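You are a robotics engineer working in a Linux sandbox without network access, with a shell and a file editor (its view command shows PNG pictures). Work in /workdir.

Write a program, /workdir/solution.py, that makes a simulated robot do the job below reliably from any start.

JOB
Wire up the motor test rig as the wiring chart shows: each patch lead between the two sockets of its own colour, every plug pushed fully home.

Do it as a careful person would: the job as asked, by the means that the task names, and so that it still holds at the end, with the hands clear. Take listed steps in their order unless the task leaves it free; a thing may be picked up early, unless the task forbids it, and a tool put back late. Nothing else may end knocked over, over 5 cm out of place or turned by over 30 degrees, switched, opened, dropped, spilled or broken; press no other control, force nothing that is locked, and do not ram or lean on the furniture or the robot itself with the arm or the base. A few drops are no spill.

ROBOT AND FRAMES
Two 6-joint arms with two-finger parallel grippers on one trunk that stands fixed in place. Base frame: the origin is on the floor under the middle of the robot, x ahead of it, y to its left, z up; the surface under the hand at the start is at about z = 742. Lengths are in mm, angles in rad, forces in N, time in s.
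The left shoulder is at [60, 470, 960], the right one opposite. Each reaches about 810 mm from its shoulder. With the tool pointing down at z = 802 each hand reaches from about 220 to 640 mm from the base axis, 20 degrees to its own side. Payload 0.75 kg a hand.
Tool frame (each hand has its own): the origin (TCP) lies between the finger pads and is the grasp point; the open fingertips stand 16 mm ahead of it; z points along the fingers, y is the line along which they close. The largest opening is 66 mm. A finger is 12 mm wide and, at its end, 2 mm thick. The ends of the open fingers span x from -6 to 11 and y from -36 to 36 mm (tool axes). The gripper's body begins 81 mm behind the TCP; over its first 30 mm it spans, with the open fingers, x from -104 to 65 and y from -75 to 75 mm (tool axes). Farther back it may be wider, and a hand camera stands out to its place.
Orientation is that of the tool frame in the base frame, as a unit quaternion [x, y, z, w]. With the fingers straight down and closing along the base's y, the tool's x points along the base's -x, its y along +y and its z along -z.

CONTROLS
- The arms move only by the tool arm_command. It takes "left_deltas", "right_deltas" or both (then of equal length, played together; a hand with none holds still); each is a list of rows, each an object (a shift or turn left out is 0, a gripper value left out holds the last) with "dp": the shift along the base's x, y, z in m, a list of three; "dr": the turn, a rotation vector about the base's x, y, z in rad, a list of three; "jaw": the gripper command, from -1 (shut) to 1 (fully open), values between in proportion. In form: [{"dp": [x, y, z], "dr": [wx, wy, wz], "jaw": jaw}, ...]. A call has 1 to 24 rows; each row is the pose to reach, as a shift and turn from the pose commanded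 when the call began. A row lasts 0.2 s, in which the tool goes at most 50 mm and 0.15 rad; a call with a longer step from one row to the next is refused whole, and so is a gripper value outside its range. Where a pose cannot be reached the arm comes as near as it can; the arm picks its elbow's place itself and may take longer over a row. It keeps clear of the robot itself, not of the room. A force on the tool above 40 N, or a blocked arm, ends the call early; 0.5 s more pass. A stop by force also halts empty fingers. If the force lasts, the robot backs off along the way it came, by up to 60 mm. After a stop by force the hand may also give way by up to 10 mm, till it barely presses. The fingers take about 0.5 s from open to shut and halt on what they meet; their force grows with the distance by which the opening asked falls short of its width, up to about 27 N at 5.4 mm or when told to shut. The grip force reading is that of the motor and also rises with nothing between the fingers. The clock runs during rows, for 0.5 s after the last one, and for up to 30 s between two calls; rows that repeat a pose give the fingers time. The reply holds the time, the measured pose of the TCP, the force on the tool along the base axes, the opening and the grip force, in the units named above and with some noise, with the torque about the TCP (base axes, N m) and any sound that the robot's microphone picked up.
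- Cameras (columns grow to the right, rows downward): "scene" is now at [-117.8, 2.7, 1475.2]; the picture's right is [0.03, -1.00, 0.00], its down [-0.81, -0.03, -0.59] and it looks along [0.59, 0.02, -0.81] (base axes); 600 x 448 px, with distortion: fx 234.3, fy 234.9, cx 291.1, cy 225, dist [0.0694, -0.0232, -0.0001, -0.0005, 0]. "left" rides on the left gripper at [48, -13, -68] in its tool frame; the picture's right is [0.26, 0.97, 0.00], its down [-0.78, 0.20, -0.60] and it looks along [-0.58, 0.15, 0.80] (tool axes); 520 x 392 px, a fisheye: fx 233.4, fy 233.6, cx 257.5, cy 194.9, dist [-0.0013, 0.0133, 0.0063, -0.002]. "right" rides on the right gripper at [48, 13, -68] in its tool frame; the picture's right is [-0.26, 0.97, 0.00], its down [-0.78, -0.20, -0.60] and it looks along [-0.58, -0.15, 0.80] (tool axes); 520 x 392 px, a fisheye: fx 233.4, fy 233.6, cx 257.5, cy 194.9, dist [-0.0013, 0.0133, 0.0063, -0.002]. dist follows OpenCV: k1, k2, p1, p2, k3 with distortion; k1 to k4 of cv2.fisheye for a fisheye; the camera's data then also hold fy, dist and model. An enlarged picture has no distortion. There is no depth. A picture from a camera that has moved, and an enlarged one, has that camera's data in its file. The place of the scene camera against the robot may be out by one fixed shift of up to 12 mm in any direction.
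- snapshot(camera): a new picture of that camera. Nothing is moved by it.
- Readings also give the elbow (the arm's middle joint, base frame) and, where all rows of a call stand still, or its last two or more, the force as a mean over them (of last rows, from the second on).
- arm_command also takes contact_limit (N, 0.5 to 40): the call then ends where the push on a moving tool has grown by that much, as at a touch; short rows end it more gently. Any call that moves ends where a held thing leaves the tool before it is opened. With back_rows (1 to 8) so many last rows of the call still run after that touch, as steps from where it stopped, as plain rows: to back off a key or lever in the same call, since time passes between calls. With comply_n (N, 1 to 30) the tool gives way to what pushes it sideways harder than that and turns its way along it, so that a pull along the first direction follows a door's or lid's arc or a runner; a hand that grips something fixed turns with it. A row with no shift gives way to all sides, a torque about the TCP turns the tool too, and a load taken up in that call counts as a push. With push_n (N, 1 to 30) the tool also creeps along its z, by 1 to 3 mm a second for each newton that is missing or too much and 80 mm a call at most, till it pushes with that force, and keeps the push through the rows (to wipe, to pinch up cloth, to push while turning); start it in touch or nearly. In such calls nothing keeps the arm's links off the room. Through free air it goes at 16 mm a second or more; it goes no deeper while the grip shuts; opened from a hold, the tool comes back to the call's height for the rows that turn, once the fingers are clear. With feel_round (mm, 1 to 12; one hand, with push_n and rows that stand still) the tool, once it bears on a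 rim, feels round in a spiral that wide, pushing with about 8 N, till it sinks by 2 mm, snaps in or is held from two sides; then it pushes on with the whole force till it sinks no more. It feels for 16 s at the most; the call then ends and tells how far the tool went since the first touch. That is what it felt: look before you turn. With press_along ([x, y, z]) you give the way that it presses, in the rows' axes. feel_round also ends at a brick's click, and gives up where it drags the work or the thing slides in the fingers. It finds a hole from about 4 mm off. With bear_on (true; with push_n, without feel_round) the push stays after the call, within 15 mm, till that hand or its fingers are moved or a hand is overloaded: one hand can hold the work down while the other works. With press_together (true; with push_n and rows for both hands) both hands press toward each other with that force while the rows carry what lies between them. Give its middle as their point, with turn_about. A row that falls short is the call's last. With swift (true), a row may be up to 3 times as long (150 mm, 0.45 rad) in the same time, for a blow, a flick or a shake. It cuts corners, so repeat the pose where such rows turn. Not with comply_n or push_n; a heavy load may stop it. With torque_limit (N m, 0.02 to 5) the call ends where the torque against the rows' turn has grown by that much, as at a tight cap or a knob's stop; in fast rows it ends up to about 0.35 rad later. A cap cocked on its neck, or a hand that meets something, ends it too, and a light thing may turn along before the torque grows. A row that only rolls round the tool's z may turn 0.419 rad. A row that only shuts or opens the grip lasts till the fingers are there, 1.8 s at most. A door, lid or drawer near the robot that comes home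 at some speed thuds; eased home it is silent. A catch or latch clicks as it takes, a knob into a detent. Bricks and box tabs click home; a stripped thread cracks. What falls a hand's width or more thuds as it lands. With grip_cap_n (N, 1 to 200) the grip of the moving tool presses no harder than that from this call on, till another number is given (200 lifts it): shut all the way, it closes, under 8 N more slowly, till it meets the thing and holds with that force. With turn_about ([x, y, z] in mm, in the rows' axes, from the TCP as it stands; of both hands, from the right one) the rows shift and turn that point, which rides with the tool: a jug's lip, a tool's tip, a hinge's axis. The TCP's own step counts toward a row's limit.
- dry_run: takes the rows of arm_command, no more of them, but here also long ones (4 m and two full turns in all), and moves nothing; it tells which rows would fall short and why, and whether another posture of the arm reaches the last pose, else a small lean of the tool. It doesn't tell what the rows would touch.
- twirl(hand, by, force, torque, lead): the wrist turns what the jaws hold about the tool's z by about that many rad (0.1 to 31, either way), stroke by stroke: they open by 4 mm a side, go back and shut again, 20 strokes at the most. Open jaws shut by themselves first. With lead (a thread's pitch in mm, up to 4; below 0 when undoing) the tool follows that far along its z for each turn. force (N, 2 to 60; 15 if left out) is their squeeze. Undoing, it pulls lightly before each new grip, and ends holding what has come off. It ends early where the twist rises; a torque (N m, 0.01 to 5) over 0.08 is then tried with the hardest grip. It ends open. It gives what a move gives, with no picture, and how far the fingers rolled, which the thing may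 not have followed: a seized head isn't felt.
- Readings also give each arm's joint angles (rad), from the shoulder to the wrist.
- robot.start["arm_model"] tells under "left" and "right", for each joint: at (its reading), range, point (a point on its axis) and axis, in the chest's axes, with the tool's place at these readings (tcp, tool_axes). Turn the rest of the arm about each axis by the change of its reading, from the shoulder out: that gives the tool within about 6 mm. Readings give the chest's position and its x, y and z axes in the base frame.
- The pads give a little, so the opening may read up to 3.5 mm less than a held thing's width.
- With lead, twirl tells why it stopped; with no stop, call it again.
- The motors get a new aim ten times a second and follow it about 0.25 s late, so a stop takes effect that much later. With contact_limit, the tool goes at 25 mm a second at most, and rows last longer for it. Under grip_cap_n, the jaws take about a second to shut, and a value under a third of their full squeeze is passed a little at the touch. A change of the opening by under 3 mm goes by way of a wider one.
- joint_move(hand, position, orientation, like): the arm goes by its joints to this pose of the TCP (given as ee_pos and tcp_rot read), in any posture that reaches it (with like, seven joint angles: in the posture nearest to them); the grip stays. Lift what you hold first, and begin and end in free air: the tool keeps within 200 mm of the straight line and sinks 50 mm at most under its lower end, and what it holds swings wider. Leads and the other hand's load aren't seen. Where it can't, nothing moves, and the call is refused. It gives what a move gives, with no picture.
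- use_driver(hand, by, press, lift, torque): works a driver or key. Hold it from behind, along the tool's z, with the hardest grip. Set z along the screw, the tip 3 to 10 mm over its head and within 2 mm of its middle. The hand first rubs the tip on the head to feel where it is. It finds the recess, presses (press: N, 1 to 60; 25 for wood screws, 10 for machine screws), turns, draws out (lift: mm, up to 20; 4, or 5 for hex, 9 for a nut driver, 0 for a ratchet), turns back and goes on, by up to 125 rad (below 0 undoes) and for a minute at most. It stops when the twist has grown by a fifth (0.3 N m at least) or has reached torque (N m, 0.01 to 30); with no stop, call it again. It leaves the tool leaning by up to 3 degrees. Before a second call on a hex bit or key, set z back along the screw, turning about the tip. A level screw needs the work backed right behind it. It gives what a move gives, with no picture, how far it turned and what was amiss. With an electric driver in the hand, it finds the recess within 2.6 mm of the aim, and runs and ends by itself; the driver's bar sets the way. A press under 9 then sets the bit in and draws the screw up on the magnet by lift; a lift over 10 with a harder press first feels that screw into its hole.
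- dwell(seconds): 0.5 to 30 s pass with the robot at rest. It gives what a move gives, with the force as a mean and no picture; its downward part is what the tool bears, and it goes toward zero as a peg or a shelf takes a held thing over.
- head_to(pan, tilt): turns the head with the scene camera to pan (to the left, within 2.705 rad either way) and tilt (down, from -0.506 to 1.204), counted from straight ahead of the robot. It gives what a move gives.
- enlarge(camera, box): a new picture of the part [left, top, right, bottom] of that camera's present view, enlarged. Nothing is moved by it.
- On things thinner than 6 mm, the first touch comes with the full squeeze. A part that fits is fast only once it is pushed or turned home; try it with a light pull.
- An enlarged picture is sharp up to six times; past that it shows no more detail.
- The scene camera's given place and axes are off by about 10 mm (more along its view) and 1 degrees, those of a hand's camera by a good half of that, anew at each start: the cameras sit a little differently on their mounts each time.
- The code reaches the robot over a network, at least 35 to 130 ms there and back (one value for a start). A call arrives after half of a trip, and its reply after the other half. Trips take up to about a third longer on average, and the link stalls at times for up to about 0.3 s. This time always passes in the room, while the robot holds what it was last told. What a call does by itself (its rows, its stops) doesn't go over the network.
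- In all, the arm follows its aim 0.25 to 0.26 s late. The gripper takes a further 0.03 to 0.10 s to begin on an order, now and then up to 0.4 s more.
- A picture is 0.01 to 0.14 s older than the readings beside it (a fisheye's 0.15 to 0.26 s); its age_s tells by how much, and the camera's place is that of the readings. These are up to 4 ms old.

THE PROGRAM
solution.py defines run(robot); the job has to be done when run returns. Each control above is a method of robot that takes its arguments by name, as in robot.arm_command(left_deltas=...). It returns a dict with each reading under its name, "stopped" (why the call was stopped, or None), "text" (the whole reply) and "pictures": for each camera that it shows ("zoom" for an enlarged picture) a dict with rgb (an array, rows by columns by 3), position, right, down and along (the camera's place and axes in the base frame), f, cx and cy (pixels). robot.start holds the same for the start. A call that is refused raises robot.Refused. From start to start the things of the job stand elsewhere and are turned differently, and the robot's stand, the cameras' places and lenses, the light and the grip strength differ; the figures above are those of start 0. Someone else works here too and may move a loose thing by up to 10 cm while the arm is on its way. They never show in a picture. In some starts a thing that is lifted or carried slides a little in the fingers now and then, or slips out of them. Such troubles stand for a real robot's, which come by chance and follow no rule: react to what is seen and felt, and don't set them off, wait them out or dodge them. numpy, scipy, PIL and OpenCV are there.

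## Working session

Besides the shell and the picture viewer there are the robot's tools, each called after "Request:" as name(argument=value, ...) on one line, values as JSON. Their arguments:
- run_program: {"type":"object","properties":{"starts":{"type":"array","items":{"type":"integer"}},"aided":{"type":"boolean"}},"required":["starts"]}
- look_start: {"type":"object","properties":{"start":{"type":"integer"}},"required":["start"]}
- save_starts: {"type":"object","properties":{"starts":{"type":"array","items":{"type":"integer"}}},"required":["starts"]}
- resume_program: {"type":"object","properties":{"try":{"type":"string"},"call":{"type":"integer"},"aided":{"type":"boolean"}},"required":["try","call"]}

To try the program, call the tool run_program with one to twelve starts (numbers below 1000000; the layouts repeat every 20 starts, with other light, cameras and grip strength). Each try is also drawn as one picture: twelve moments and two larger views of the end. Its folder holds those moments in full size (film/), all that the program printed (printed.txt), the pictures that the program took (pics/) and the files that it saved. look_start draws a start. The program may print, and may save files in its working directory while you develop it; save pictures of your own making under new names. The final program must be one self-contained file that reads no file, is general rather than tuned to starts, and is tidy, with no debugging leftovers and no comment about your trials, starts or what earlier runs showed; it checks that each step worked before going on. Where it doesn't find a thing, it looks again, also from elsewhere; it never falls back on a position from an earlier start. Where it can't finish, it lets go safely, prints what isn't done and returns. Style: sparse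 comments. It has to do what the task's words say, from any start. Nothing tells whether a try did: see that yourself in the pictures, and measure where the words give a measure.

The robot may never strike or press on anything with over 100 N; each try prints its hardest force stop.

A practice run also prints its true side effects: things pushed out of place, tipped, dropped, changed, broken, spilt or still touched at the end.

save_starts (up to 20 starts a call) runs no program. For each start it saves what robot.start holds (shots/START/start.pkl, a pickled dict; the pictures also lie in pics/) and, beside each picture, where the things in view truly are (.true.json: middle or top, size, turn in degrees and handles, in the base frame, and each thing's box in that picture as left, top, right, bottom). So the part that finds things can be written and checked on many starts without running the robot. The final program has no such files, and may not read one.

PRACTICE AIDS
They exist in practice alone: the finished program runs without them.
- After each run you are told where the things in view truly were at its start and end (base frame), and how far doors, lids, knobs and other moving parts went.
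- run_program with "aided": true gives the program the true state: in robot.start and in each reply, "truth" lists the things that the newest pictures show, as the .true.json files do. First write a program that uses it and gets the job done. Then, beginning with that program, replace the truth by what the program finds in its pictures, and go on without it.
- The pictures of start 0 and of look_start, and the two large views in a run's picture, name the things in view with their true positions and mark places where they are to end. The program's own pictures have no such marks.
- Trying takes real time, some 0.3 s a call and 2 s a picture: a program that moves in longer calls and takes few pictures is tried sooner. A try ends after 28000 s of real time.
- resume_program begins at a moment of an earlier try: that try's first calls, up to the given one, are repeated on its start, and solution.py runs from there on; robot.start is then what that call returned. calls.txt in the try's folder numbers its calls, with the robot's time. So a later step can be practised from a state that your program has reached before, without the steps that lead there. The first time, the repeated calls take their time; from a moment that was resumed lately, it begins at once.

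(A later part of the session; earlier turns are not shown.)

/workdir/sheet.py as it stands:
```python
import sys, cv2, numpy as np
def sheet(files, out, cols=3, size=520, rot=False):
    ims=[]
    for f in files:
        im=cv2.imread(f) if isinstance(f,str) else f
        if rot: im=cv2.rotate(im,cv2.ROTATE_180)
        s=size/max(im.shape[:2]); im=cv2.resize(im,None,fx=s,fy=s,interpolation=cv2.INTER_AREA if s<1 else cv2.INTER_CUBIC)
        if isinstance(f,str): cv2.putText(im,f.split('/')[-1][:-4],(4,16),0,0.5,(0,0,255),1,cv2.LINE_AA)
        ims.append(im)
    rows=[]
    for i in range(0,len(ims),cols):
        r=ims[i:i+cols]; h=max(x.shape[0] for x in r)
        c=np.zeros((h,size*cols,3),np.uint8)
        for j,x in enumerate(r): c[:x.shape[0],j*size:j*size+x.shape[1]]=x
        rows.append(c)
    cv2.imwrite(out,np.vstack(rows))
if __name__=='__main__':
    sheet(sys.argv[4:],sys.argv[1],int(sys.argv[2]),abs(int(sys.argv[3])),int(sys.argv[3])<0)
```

View /workdir/view/a.png

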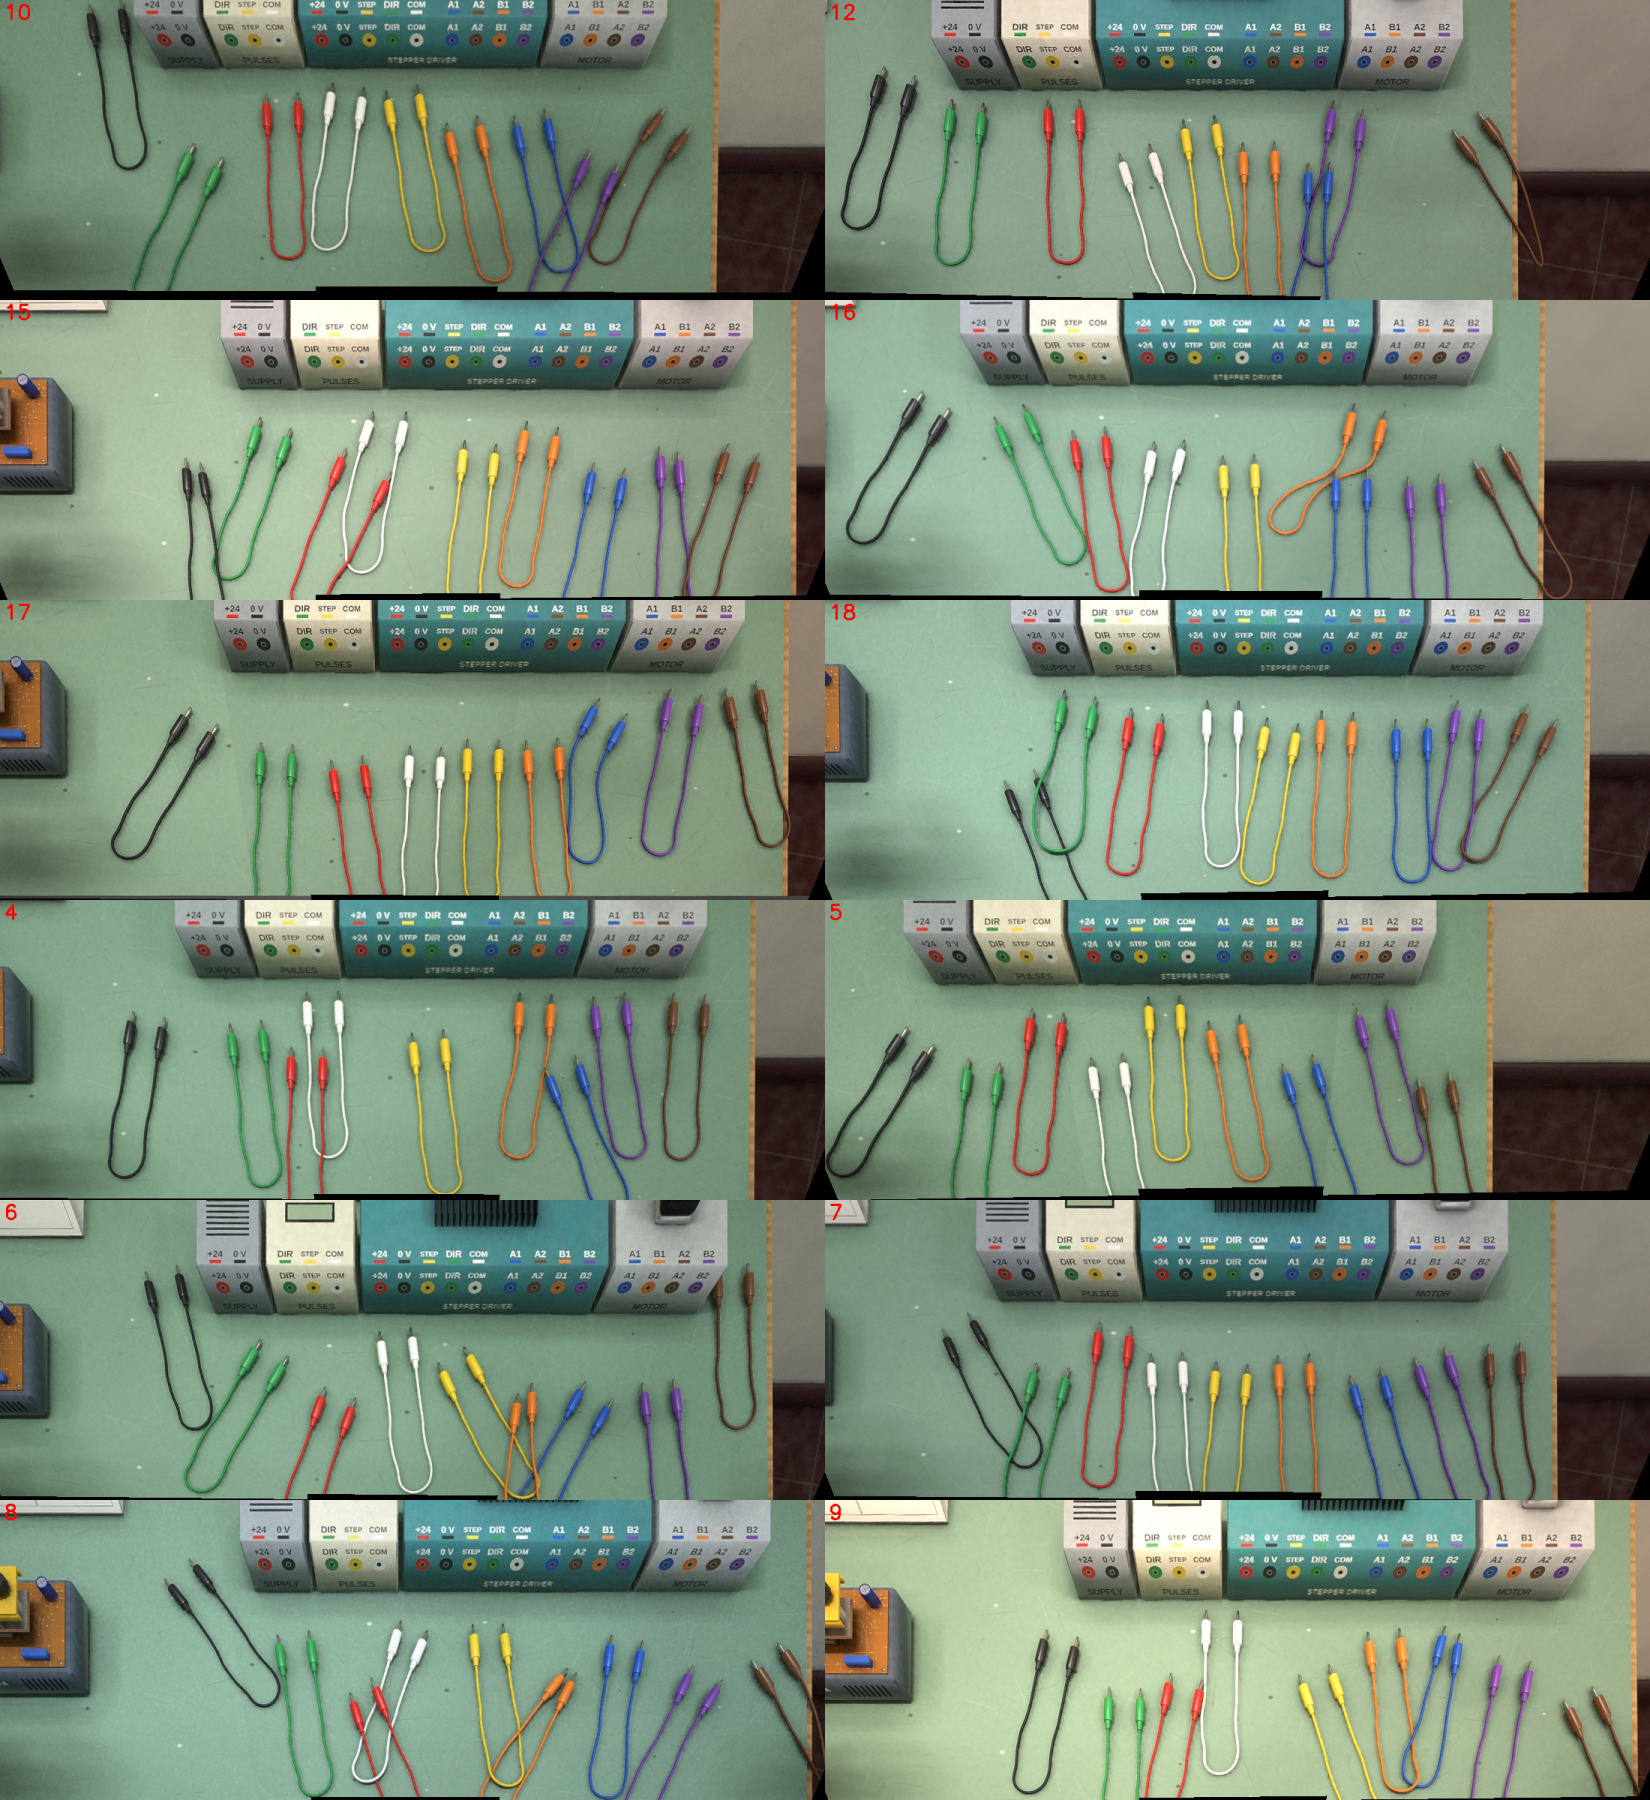

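```bash
cd /workdir; cp sheet.py dev/; rm view/a.png; python3 dev/a8.py
```

```text
red     27 pix [1.03 1.33 1.44] [-0.04  0.02  0.1 ] [-0.6  -0.4  -0.09] | blob [1.28 1.38] [0.01 0.05] [-0.44 -0.3 ]
green   27 pix [-0.74 -0.64 -0.46] [-0.45 -0.4  -0.29] [-0.72 -0.35 -0.13] | blob [-0.68 -0.59] [-0.42 -0.39] [-0.38 -0.31]
yellow  23 pix [0.25 0.32 0.36] [-1.26 -1.05 -0.73] [-0.18  0.02  0.19] | blob [0.27 0.35] [-1.14 -0.89] [-0.04  0.06]
orange  32 pix [0.5  0.71 0.8 ] [-0.87 -0.64 -0.31] [-0.42 -0.17  0.09] | blob [0.5  0.76] [-0.67 -0.56] [-0.22 -0.1 ]
blue    33 pix [-0.47 -0.32 -0.12] [0.61 0.72 0.79] [-0.62 -0.34 -0.07] | blob [-0.37 -0.27] [0.7  0.74] [-0.42 -0.25]
purple  32 pix [0.46 0.57 0.63] [0.64 0.81 0.89] [-0.52 -0.22 -0.01] | blob [0.56 0.59] [0.77 0.83] [-0.31 -0.16]
brown   12 pix [0.39 0.49 0.55] [-0.27 -0.18 -0.02] [-1.   -0.6  -0.24] | blob [0.47 0.5 ] [-0.23 -0.16] [-0.78 -0.49]
black   26 pix [-0.03  0.11  0.17] [-0.03  0.07  0.13] [-1.32 -0.92 -0.54] | blob [0.06 0.15] [0.02 0.11] [-1.03 -0.87]
white   32 pix [0.1  0.19 0.22] [0.09 0.12 0.21] [0.32 0.48 0.61] | blob [0.1  0.21] [0.1 0.2] [0.34 0.59]
mat     55 pix [-0.02 -0.    0.02] [-0.02 -0.    0.02] [-0.29 -0.    0.11] | blob [-0.01  0.03] [-0.02  0.01] [-0.26  0.08]
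hand
red     25 pix [1.04 1.34 1.52] [-0.08  0.01  0.11] [-1.05 -0.5  -0.01] | blob [1.25 1.44] [-0.02  0.07] [-0.76 -0.17]
green   28 pix [-0.76 -0.63 -0.43] [-0.48 -0.41 -0.29] [-1.03 -0.47 -0.05] | blob [-0.72 -0.59] [-0.44 -0.39] [-0.71 -0.12]
yellow  37 pix [0.29 0.36 0.4 ] [-1.42 -1.17 -0.79] [-0.66 -0.01  0.34] | blob [0.34 0.37] [-1.25 -1.11] [-0.35  0.13]
orange  34 pix [0.65 0.79 0.88] [-0.91 -0.7  -0.31] [-0.81 -0.14  0.23] | blob [0.71 0.81] [-0.76 -0.62] [-0.5   0.09]
blue    24 pix [-0.47 -0.32 -0.1 ] [0.62 0.75 0.82] [-0.93 -0.33 -0.  ] | blob [-0.36 -0.26] [0.71 0.78] [-0.67 -0.17]
purple  11 pix [0.47 0.59 0.65] [0.66 0.83 0.93] [-0.69 -0.16  0.13] | blob [0.56 0.6 ] [0.8  0.85] [-0.44 -0.06]
brown   1 pix [0.36 0.47 0.52] [-0.23 -0.19 -0.05] [-1.16 -0.88 -0.46] | blob [0.47 0.47] [-0.19 -0.19] [-0.88 -0.88]
black   40 pix [-0.07  0.02  0.17] [-0.16 -0.05  0.26] [-1.45 -0.89 -0.64] | blob [-0.02  0.12] [-0.1   0.08] [-1.07 -0.78]
white   39 pix [-0.01  0.19  0.23] [0.02 0.11 0.17] [0.21 0.49 0.82] | blob [-0.    0.23] [0.03 0.17] [0.39 0.75]
mat     233 pix [-0.02 -0.    0.03] [-0.03 -0.    0.03] [-0.45 -0.02  0.32] | blob [-0.02  0.02] [-0.01  0.03] [-0.26  0.32]
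```

```bash
cd /workdir; ls; ls dev runs; wc -l dev/*.py; cat dev/vis.py
```

```text
dev
pics
runs
sheet.py
shots
solution.py
start0
view
dev:
__pycache__
a1.py
a2.py
a3.py
a4.py
a5.py
a6.py
a7.py
a8.py
cam.py
ex.py
kin.py
pnp.pkl
scenes.pkl
sheet.py
vis.py

runs:
002_start0
003_start0
004_start0
005_start0
005_start1
005_start2
005_start3
006_start10
006_start12
006_start15
006_start16
006_start17
006_start18
006_start4
006_start5
006_start6
006_start7
006_start8
006_start9
   14 dev/a1.py
    9 dev/a2.py
   19 dev/a3.py
   15 dev/a4.py
   12 dev/a5.py
   48 dev/a6.py
   18 dev/a7.py
   35 dev/a8.py
   31 dev/cam.py
   36 dev/ex.py
   25 dev/kin.py
   18 dev/sheet.py
  146 dev/vis.py
  426 total
import cv2
import numpy as np
from scipy.optimize import least_squares
from scipy.spatial.transform import Rotation as Rot

TABLE = 742.0
SOCKET_Z = TABLE + 40.0
SOCKETS = [('red', 0), ('black', 30), ('green', 85), ('yellow', 115), ('white', 145), ('red', 200), ('black', 230),
           ('yellow', 260), ('green', 290), ('white', 320), ('blue', 365), ('brown', 395), ('orange', 425),
           ('purple', 455), ('blue', 510), ('orange', 540), ('brown', 570), ('purple', 600)]
ALONG = np.array([s[1] for s in SOCKETS], float)
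DISC_R = 9.0

def rot(v):
    return cv2.Rodrigues(np.array(v, float))[0]

def frame(R, p):
    T = np.eye(4)
    T[:3, :3], T[:3, 3] = R, p
    return T

class View:
    def __init__(self, pic):
        self.rgb = pic['rgb']
        self.f = np.array([pic['f'], pic.get('fy', pic['f'])])
        self.c = np.array([pic['cx'], pic['cy']])
        self.dist, self.fisheye = pic.get('dist'), pic.get('model') == 'fisheye'
        axes = Rot.from_matrix(np.array([pic['right'], pic['down'], pic['along']]).T).as_matrix()
        self.told = frame(axes, pic['position'])
        self.T = self.told

    def pixels(self, c):
        d = self.dist
        if self.fisheye:
            r = np.hypot(c[..., 0], c[..., 1]) + 1e-9
            t = np.arctan2(r, c[..., 2])
            k = t * np.polyval([*d[::-1], 1], t * t) / r
        else:
            k = 1 / np.maximum(c[..., 2], 1e-3)
            if d is not None:
                r2 = np.minimum((c[..., 0] ** 2 + c[..., 1] ** 2) * k * k, 3)
                k = k * (1 + d[0] * r2 + d[1] * r2 * r2)
        return c[..., :2] * k[..., None] * self.f + self.c

    def project(self, P, T=None):
        T = self.T if T is None else T
        return self.pixels((P - T[:3, 3]) @ T[:3, :3])

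    def sample(self, P):
        uv = self.project(P).astype(np.float32)
        h, w = self.rgb.shape[:2]
        ok = (uv[..., 0] >= 0) & (uv[..., 1] >= 0) & (uv[..., 0] <= w - 1) & (uv[..., 1] <= h - 1)
        return cv2.remap(self.rgb, uv, None, cv2.INTER_LINEAR, borderMode=cv2.BORDER_REPLICATE).astype(np.float32), ok

def peak(m):
    i, j = np.unravel_index(np.argmax(m), m.shape)
    if not (0 < i < m.shape[0] - 1 and 0 < j < m.shape[1] - 1):
        return None
    def off(a, b, c):
        return 0.5 * (a - c) / min(a - 2 * b + c, -1e-9)
    return i + off(*m[i - 1:i + 2, j]), j + off(*m[i, j - 1:j + 2]), m[i, j]

def disc_fit(im, step, slant=None, R=DISC_R):
    n = int(12 / step)
    v, u = np.mgrid[-n:n + 1, -n:n + 1] * step
    r = np.hypot(u, v)
    def inside(a):
        return 1 / (1 + np.exp(np.clip((r - a) / 0.3, -30, 30)))
    use = r <= 12
    shapes = [np.ones_like(r), v, inside(R), inside(2.2), inside(3.0)]
    if slant is not None:
        t = np.maximum((u * slant[0] + v * slant[1]), 0)
        use &= np.hypot(u - t * slant[0], v - t * slant[1]) > 6.8
        shapes = shapes[:3]
    Q = np.linalg.qr(np.stack([s[use] for s in shapes], 1))[0]
    def corr(img, w):
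        k = np.zeros(r.shape, np.float32)
        k[use] = w
        return cv2.filter2D(img, -1, k)[n:-n, n:-n]
    parts = [(corr(im, q) ** 2).sum(-1) for q in Q.T]
    total = corr((im * im).sum(-1), 1) - parts[0] - parts[1]
    ring = (r[use] > 6.8) & (r[use] < 8) if slant is not None else (r[use] > 4) & (r[use] < 8)
    return sum(parts[2:]) / (np.maximum(total, 0) + 40 * use.sum()), corr(im, ring / ring.sum())

def socket_map(view, centre, reach, step=0.5, slant=None, R=DISC_R):
    g = np.arange(-int((reach + 12) / step), int((reach + 12) / step) + 1) * step
    P = centre + np.stack([np.zeros((len(g), len(g))), -np.tile(g, (len(g), 1)), -np.tile(g[:, None], (1, len(g)))], -1)
    im, ok = view.sample(P)
    score, colour = disc_fit(im - 128, step, slant, R)
    n = int(12 / step)
    ok = cv2.erode(ok.astype(np.uint8), np.ones((int(n * 1.6) | 1,) * 2))[n:-n, n:-n] > 0
    return score * ok, colour + 128, g[n:-n]

def mosaic(views, P):
    im, seen = np.zeros(P.shape, np.float32), np.zeros(P.shape[:2], bool)
    for v in views:
        a, ok = v.sample(P)
        im[ok] = a[ok]
        seen |= ok
    return im, seen

def face_grid(x, ys, zs):
    y, z = np.meshgrid(ys, zs)
    return np.stack([np.full_like(y, x), y, z], -1)

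def nudge(T, x, about):
    R = rot(x[3:6])
    return frame(R, about + x[:3] - R @ about) @ T

def find_rig(views, x0=535.0):
    step = 0.75
    P = face_grid(x0, np.arange(560, -600, -step), np.arange(900, 650, -step))
    score, _ = disc_fit(mosaic(views, P)[0] - 128, step)
    n = int(12 / step)
    C = P[n:-n, n:-n][(score == cv2.dilate(score, np.ones((21, 21)))) & (score > 0.45)]
    best = (0,)
    for a in C:
        for b in C:
            for i, j in ((0, 17), (0, 13), (2, 17), (2, 13), (1, 16)):
                k = (a[1] - b[1]) / (ALONG[j] - ALONG[i])
                if 0.85 < k < 1.15:
                    d = np.linalg.norm((a + np.outer((ALONG - ALONG[i]) / (ALONG[j] - ALONG[i]), b - a))[:, None] - C, axis=2)
                    if (d.min(1) < 3).sum() > best[0]:
                        best = ((d.min(1) < 3).sum(), d.min(1) < 3, C[d.argmin(1)])
    if best[0] < 14:
        return None
    _, ok, hit = best
    eye = views[0].T[:3, 3]
    level = eye + (hit - eye) * ((SOCKET_Z - eye[2]) / (hit[:, 2] - eye[2]))[:, None]
    S = np.stack([np.full(18, level[ok, 0].mean()), (level[:, 1] + ALONG)[ok].mean() - ALONG, np.full(18, SOCKET_Z)], 1)
    v = views[0]
    uv = v.project(hit[ok])
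    def cost(x):
        return np.r_[(v.project(S[ok], nudge(v.told, x, eye)) - uv).ravel() / 0.3, x[:3] / 10, x[3:] / 0.015]
    r = least_squares(cost, np.zeros(6), x_scale=[1, 1, 1, .001, .001, .001])
    return S, nudge(v.told, r.x, eye), r

def mat_colour(rgb):
    c = rgb.reshape(-1, 3)[::7].astype(np.float32) + 1
    a, b = c[:, 0] / c[:, 1], c[:, 2] / c[:, 1]
    c = c[(a > 0.68) & (a < 0.96) & (b > 0.72) & (b < 1.02) & (c[:, 1] > 70) & (c[:, 1] < 250)]
    return np.median(c, 0) if len(c) > 50 else np.array([135., 160, 138])

def tone(rgb, mat):
    l = np.log(rgb / mat + 0.1) - np.log(1.1)
    return np.stack([l[..., 0] - l[..., 1], l[..., 2] - l[..., 1], l.mean(-1)], -1)
```

```bash
cd /workdir; cat dev/ex.py dev/kin.py; cat solution.py; cat dev/a6.py
```

```text
import numpy as np, time, os, pickle
from scipy.spatial.transform import Rotation as Rot
np.set_printoptions(precision=2, suppress=True, linewidth=200)
def ori(yaw, tilt):
    return Rot.from_euler('z', yaw, degrees=True) * Rot.from_euler('y', -tilt, degrees=True) * Rot.from_quat([0, 1, 0, 0])
class Ex:
    def __init__(s, robot):
        s.robot = robot; s.r = robot.start; s.log = []
        s.cmd = {h: s.pose(h) for h in ('left', 'right')}
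    def pose(s, h):
        return np.array(s.r[h + '_ee_pos']), Rot.from_quat(s.r[h + '_tcp_rot'])
    def rows(s, h, ps, jaw=None, tag='', **kw):
        p0, R0 = s.cmd[h]
        rows = [dict(dp=list((np.array(p) - p0) / 1000), dr=list((R * R0.inv()).as_rotvec())) for p, R in ps]
        if jaw is not None:
            for r in rows: r['jaw'] = jaw
        s.r = s.robot.arm_command(**{h + '_deltas': rows}, **kw)
        s.cmd[h] = (np.array(ps[-1][0], float), ps[-1][1])
        p1, R1 = s.pose(h); p, R = s.cmd[h]
        print(tag, h, 't', s.r['clock'], 'cmd', p, 'err', p1 - p, np.degrees((R1 * R.inv()).as_rotvec()), 'F', s.r[h + '_wrist_force'], 'gap', s.r[h + '_finger_gap'], s.r[h + '_gripper_force'], s.r['stopped'] or '')
        s.log.append(('move', h, p, R.as_quat(), {k: v for k, v in s.r.items() if k != 'pictures'}))
        return s.r
    def go(s, h, p, R=None, jaw=None, step=35, tail=[], **kw):
        p0, R0 = s.cmd[h]
        R = R0 if R is None else R
        dp = np.array(p) - p0; dr = (R * R0.inv()).as_rotvec()
        n = int(max(np.linalg.norm(dp) / step, np.linalg.norm(dr) / 0.12)) + 1
        ps = [(p0 + dp * (i + 1) / n, Rot.from_rotvec(dr * (i + 1) / n) * R0) for i in range(n)]
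        ps += [(np.array(p) + np.array(t), R) for t in tail]
        return s.rows(h, ps, jaw, **kw)
    def snap(s, c):
        p = s.robot.snapshot(camera=c)['pictures'][c]; s.log.append(('snap', c, p, {k: v for k, v in s.r.items() if k != 'pictures'})); return p
    def zoom(s, c, b):
        p = s.robot.enlarge(camera=c, box=[int(v) for v in b])['pictures']['zoom']; s.log.append(('zoom', c, p, {k: v for k, v in s.r.items() if k != 'pictures'})); return p
    def save(s):
        pickle.dump(s.log, open('log.pkl', 'wb'))
import numpy as np
from scipy.spatial.transform import Rotation as Rot
J=[0,1,3,4,5,6]
class Kin:
    def __init__(s, start, h):
        m=start['arm_model'][h]; c=np.array([0,0,960.])
        s.q0=np.array(m['at'])[J]; s.pt=np.array(m['point'])[J]+c; s.ax=np.array(m['axis'])[J]; s.ax/=np.linalg.norm(s.ax,axis=1)[:,None]
        s.tcp=np.array(m['tcp'])+c; s.R=Rot.from_matrix(np.array(m['tool_axes']).T).as_matrix()
    def fk(s,q,jac=False):
        R=np.eye(3); t=np.zeros(3); A=[];P=[]
        for i in range(6):
            A.append(R@s.ax[i]); P.append(R@s.pt[i]+t)
            Ri=Rot.from_rotvec(s.ax[i]*(q[i]-s.q0[i])).as_matrix()
            t=t+R@(s.pt[i]-Ri@s.pt[i]); R=R@Ri
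        p=R@s.tcp+t; Rt=R@s.R
        if jac: return p,Rt,np.array([np.r_[np.cross(a,p-o),a] for a,o in zip(A,P)]).T
        return p,Rt
    def ik(s,p,R,q):
        q=np.array(q,float)
        for _ in range(20):
            p1,R1,Jm=s.fk(q,True)
            e=np.r_[p-p1,Rot.from_matrix(R@R1.T).as_rotvec()]
            d=np.linalg.solve(Jm,e); q+=d*min(1,0.5/np.abs(d).max())
            if np.abs(d).max()<1e-7: break
        return q
import sys; sys.path.insert(0, '/workdir/dev')
import ex; ex.print = lambda *a, **k: None
from ex import *
from vis import *
def run(robot):
    e = Ex(robot)
    e.log.append(('start', None, robot.start))
    for h, s in (('left', 1), ('right', -1)):
        e.go(h, [330, 480 * s, 950], ori(0, 30))
    e.r = robot.head_to(pan=0, tilt=0.92)
    sc = View(e.snap('scene')); Z = []
    for y in (350, 0, -350):
        uv = sc.project(np.array([[x, y + d, z] for x, z in ((260, 742), (580, 820)) for d in (-200, 200)], float))
        Z.append(View(e.zoom('scene', [*uv.min(0), *(uv.max(0) + 1)])))
    S, T, _ = find_rig(Z)
    for h, s in (('left', 1), ('right', -1)):
        end = S[0, 1] if s > 0 else S[-1, 1]
        for (x, y, z, yaw, tilt) in [(-80, end - 60 * s, 885, -10 * s, 40), (-130, 40 * s, 900, 10 * s, 45), (-50, (end + 40 * s) / 2, 840, 0, 30)]:
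            e.go(h, [S[0, 0] + x, y, z], ori(yaw, tilt), jaw=1)
            e.snap(h)
            e.zoom(h, [110, 20, 410, 246])
        for y in (60, 160, 260):
            e.go(h, [420, y * s, 805], ori(0, 30), jaw=-0.3)
            e.zoom(h, [150, 10, 370, 230])
        e.go(h, [330, 480 * s, 950], ori(0, 30))
    e.save()
import sys,pickle,json,time; sys.path.insert(0,'dev')
from vis import *
from kin import *
np.set_printoptions(precision=2, suppress=True, linewidth=200)
def chroma(c): 
    c=np.asarray(c,float)+15; l=np.log(c); return l-l.mean(-1,keepdims=True)
def see(v,S,cols,reach,maxd=330):
    obs=[]
    for k in range(18):
        d=S[k]-v.T[:3,3]
        if np.linalg.norm(d)>maxd or d[0]/np.linalg.norm(d)<0.35: continue
        sc,col,g=socket_map(v,S[k],reach,0.75 if reach>10 else 0.5)
        if reach>10: sc=sc*np.exp(-((chroma(col)-chroma(cols[k]))**2).sum(-1)/0.3-(np.log(col.mean(-1)+15)-np.log(cols[k].mean()+15))**2/1.0)
        p=peak(sc)
        if p is None or p[2]<(0.4 if reach>10 else 0.65): continue
        st=g[1]-g[0]; P=S[k]+[0,-(g[0]+p[1]*st),-(g[0]+p[0]*st)]
        obs.append((k,v.project(P),p[2]))
    return obs
def pnp(v,S,obs,sp,sr,fs=1):
    T0=v.T; K=[o[0] for o in obs]; uv=np.array([o[1] for o in obs])
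    def cost(x): return np.r_[(v.project(S[K],nudge(T0,x,T0[:3,3]))-uv).ravel()/0.3, x[:3]/sp, x[3:]/sr]
    r=least_squares(cost,np.zeros(6),x_scale=[1,1,1,.005,.005,.005],loss='soft_l1',f_scale=3)
    r=least_squares(cost,r.x,x_scale=[1,1,1,.005,.005,.005],loss='cauchy',f_scale=3)
    v.T=nudge(T0,r.x,T0[:3,3]); return np.linalg.norm(r.fun[:-6].reshape(-1,2),axis=1)*0.3
out={}
for s in range(4):
    L=pickle.load(open(f'runs/005_start{s}/log.pkl','rb'))
    Z=[View(e[2]) for e in L if e[0]=='zoom' and e[1]=='scene']
    S,T,r=find_rig(Z)
    for v in Z: v.T=T
    cols=np.array([mosaic(Z,S[k]+np.array([[[0,6*np.cos(a),6*np.sin(a)] for a in range(6)]]))[0].mean((0,1)) for k in range(18)])
    for h in ('left','right'):
        corr=None; data=[]
        for e in L:
            if e[0]=='snap' and e[1]==h:
                v=View(e[2])
                if corr is not None: v.T=v.told@corr
                obs=see(v,S,cols,30 if corr is None else 22,400)
                if len(obs)<3: print('few',s,h); continue
                res=pnp(v,S,obs,15,0.05)
                obs=see(v,S,cols,3)
                if len(obs)<3: print('few2',s,h,res); continue
                res=pnp(v,S,obs,15,0.05)
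                corr=np.linalg.inv(v.told)@v.T
                data.append((e[2],e[3],[o for o,r_ in zip(obs,res) if r_<1.0]))
                if s==0: print(h,np.array(e[3][h+'_ee_pos']),len(obs),'dp',v.T[:3,3]-v.told[:3,3],'dr',np.degrees(Rot.from_matrix(v.T[:3,:3]@v.told[:3,:3].T).as_rotvec()),'res',np.round(np.sqrt((res**2).mean()),2),np.round(res.max(),2))
        out[s,h]=(S,data,L[0][2])
pickle.dump(out,open('dev/pnp.pkl','wb'))
```

View /workdir/start0/pics/000_scene.png

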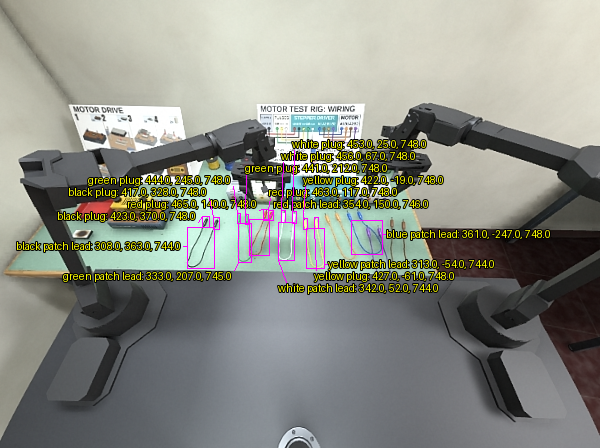

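```bash
cd /workdir; ls view runs/004_start0 runs/004_start0/pics; cat runs/004_start0/calls.txt | cut -c1-200; cat dev/a7.py; cat shots/0/pics/*scene*.true.json | head -c 1500
```

```text
runs/004_start0:
calls.txt
film
film.png
log.pkl
pics
printed.txt
solution.py

runs/004_start0/pics:
000_left.json
000_left.png
000_right.json
000_right.png
000_scene.json
000_scene.png
004_zoom.json
004_zoom.png
008_left.json
008_left.png
009_zoom.json
009_zoom.png
011_left.json
011_left.png
012_zoom.json
012_zoom.png
014_left.json
014_left.png
015_zoom.json
015_zoom.png
018_left.json
018_left.png
019_zoom.json
019_zoom.png
020_zoom.json
020_zoom.png
022_left.json
022_left.png
023_zoom.json
023_zoom.png
025_left.json
025_left.png
026_zoom.json
026_zoom.png
027_zoom.json
027_zoom.png

view:
a.png
b.png
lay0.png
lay1.png
s0.png
s1.png
s2.png
s3.png
1 2.2 s arm_command
2 3.9 s arm_command
3 4.7 s arm_command
4 4.8 s enlarge
5 5.7 s arm_command
6 6.5 s arm_command
7 6.6 s snapshot
8 6.7 s enlarge
9 8.4 s arm_command
10 8.5 s snapshot
11 8.5 s enlarge
12 10.3 s arm_command
13 10.4 s snapshot
14 10.5 s enlarge
15 11.5 s arm_command
16 11.5 s snapshot
17 11.6 s enlarge
18 11.7 s enlarge
19 12.7 s arm_command
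20 12.8 s snapshot
21 12.8 s enlarge
22 13.6 s arm_command
23 13.7 s snapshot
24 13.8 s enlarge
25 13.8 s enlarge
import sys,pickle,json,time,glob; sys.path.insert(0,'dev')
from vis import *
np.set_printoptions(precision=1, suppress=True, linewidth=200)
ims=[]; out={}
for f in sorted(glob.glob('runs/00[56]_start*/log.pkl')):
    s=int(f.split('start')[1].split('/')[0])
    L=pickle.load(open(f,'rb'))
    Z=[View(e[2]) for e in L if e[0]=='zoom' and e[1]=='scene']
    S,T,r=find_rig(Z)
    for v in Z: v.T=T
    x,y=np.meshgrid(np.arange(640,240,-1.),np.arange(540,-560,-1.),indexing='ij')
    im,ok=mosaic(Z,np.stack([x,y,np.full_like(x,747.5)],-1))
    th=L[0][2]['truth']
    out[s]=(S,T,[e[2] for e in L if e[0]=='zoom' and e[1]=='scene'],th)
    print(s,S[0],r.x[:3],np.degrees(r.x[3:]),np.median(im[ok],0))
    im=im.astype(np.uint8); cv2.putText(im,str(s),(5,25),0,0.9,(255,0,0),2); ims.append(cv2.resize(im,None,fx=0.75,fy=0.75,interpolation=cv2.INTER_AREA))
pickle.dump(out,open('dev/scenes.pkl','wb'))
cv2.imwrite('view/a.png',np.vstack([np.hstack(ims[i:i+2]) for i in range(4,16,2)])[...,::-1])
{"time_s": 0.0, "things": [{"name": "red patch lead", "centre": [354.0, 150.0, 746.0], "corners": [[280.0, 150.0, 751.0], [436.0, 122.0, 748.0], [438.0, 145.0, 748.0], [289.0, 181.0, 747.0]], "top_z": 751.0, "box": [249, 219, 269, 255]}, {"name": "red plug", "centre": [465.0, 140.0, 748.0], "size": [11.0, 11.0, 56.0], "yaw": -100.0, "tilt": 90, "foot_top_z": [742.0, 753.0], "box": [263, 209, 268, 220]}, {"name": "red plug", "centre": [463.0, 117.0, 748.0], "size": [11.0, 11.0, 56.0], "yaw": -102.0, "tilt": 90, "foot_top_z": [742.0, 753.0], "box": [268, 210, 273, 220]}, {"name": "black patch lead", "centre": [308.0, 363.0, 744.0], "corners": [[238.0, 354.0, 744.0], [391.0, 331.0, 748.0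], [396.0, 373.0, 748.0], [239.0, 386.0, 744.0]], "top_z": 748.0, "box": [187, 227, 214, 268]}, {"name": "black plug", "centre": [423.0, 370.0, 748.0], "size": [11.0, 11.0, 56.0], "yaw": -97.0, "tilt": 90, "foot_top_z": [742.0, 753.0], "box": [202, 216, 209, 227]}, {"name": "black plug", "centre": [417.0, 328.0, 748.0], "size": [11.0, 11.0, 56.0], "yaw": -97.0, "tilt": 90, "foot_top_z": [742.0, 753.0], "box": [213, 217, 219, 229]}, {"name": "yellow patch lead", "centre": [313.0, -54.0, 744.0], "corners": [[242.0, -48.0, 744.0], [246.0, -80.0, 744.0], [401.0, -64.0, 748.0], [396.0, -23.0, 748.0]], "top_z": 748.0, "box": [306, 228, 324, 268]}, {"name": "yellow plug", "centre": [422.0, -19.0, 748.0], "size": [11.0, 11.0, 56.0], "yaw": -83.0, "tilt": 90, "foot_top_z": [742.0, 753.0], "box": [303, 218
```

```bash
cd /workdir; python3 sheet.py view/b.png 3 -500 runs/004_start0/pics/012_zoom.png runs/004_start0/pics/019_zoom.png runs/004_start0/pics/020_zoom.png runs/004_start0/pics/025_left.png runs/004_start0/pics/026_zoom.png runs/004_start0/pics/027_zoom.png; ls runs/006_start8/pics
```

```text
000_left.json
000_left.png
000_right.json
000_right.png
000_scene.json
000_scene.png
005_scene.json
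005_scene.png
006_zoom.json
006_zoom.png
007_zoom.json
007_zoom.png
008_zoom.json
008_zoom.png
010_left.json
010_left.png
011_zoom.json
011_zoom.png
013_left.json
013_left.png
014_zoom.json
014_zoom.png
017_left.json
017_left.png
018_zoom.json
018_zoom.png
020_zoom.json
020_zoom.png
022_zoom.json
022_zoom.png
024_zoom.json
024_zoom.png
028_right.json
028_right.png
029_zoom.json
029_zoom.png
031_right.json
031_right.png
032_zoom.json
032_zoom.png
035_right.json
035_right.png
036_zoom.json
036_zoom.png
038_zoom.json
038_zoom.png
040_zoom.json
040_zoom.png
042_zoom.json
042_zoom.png
```

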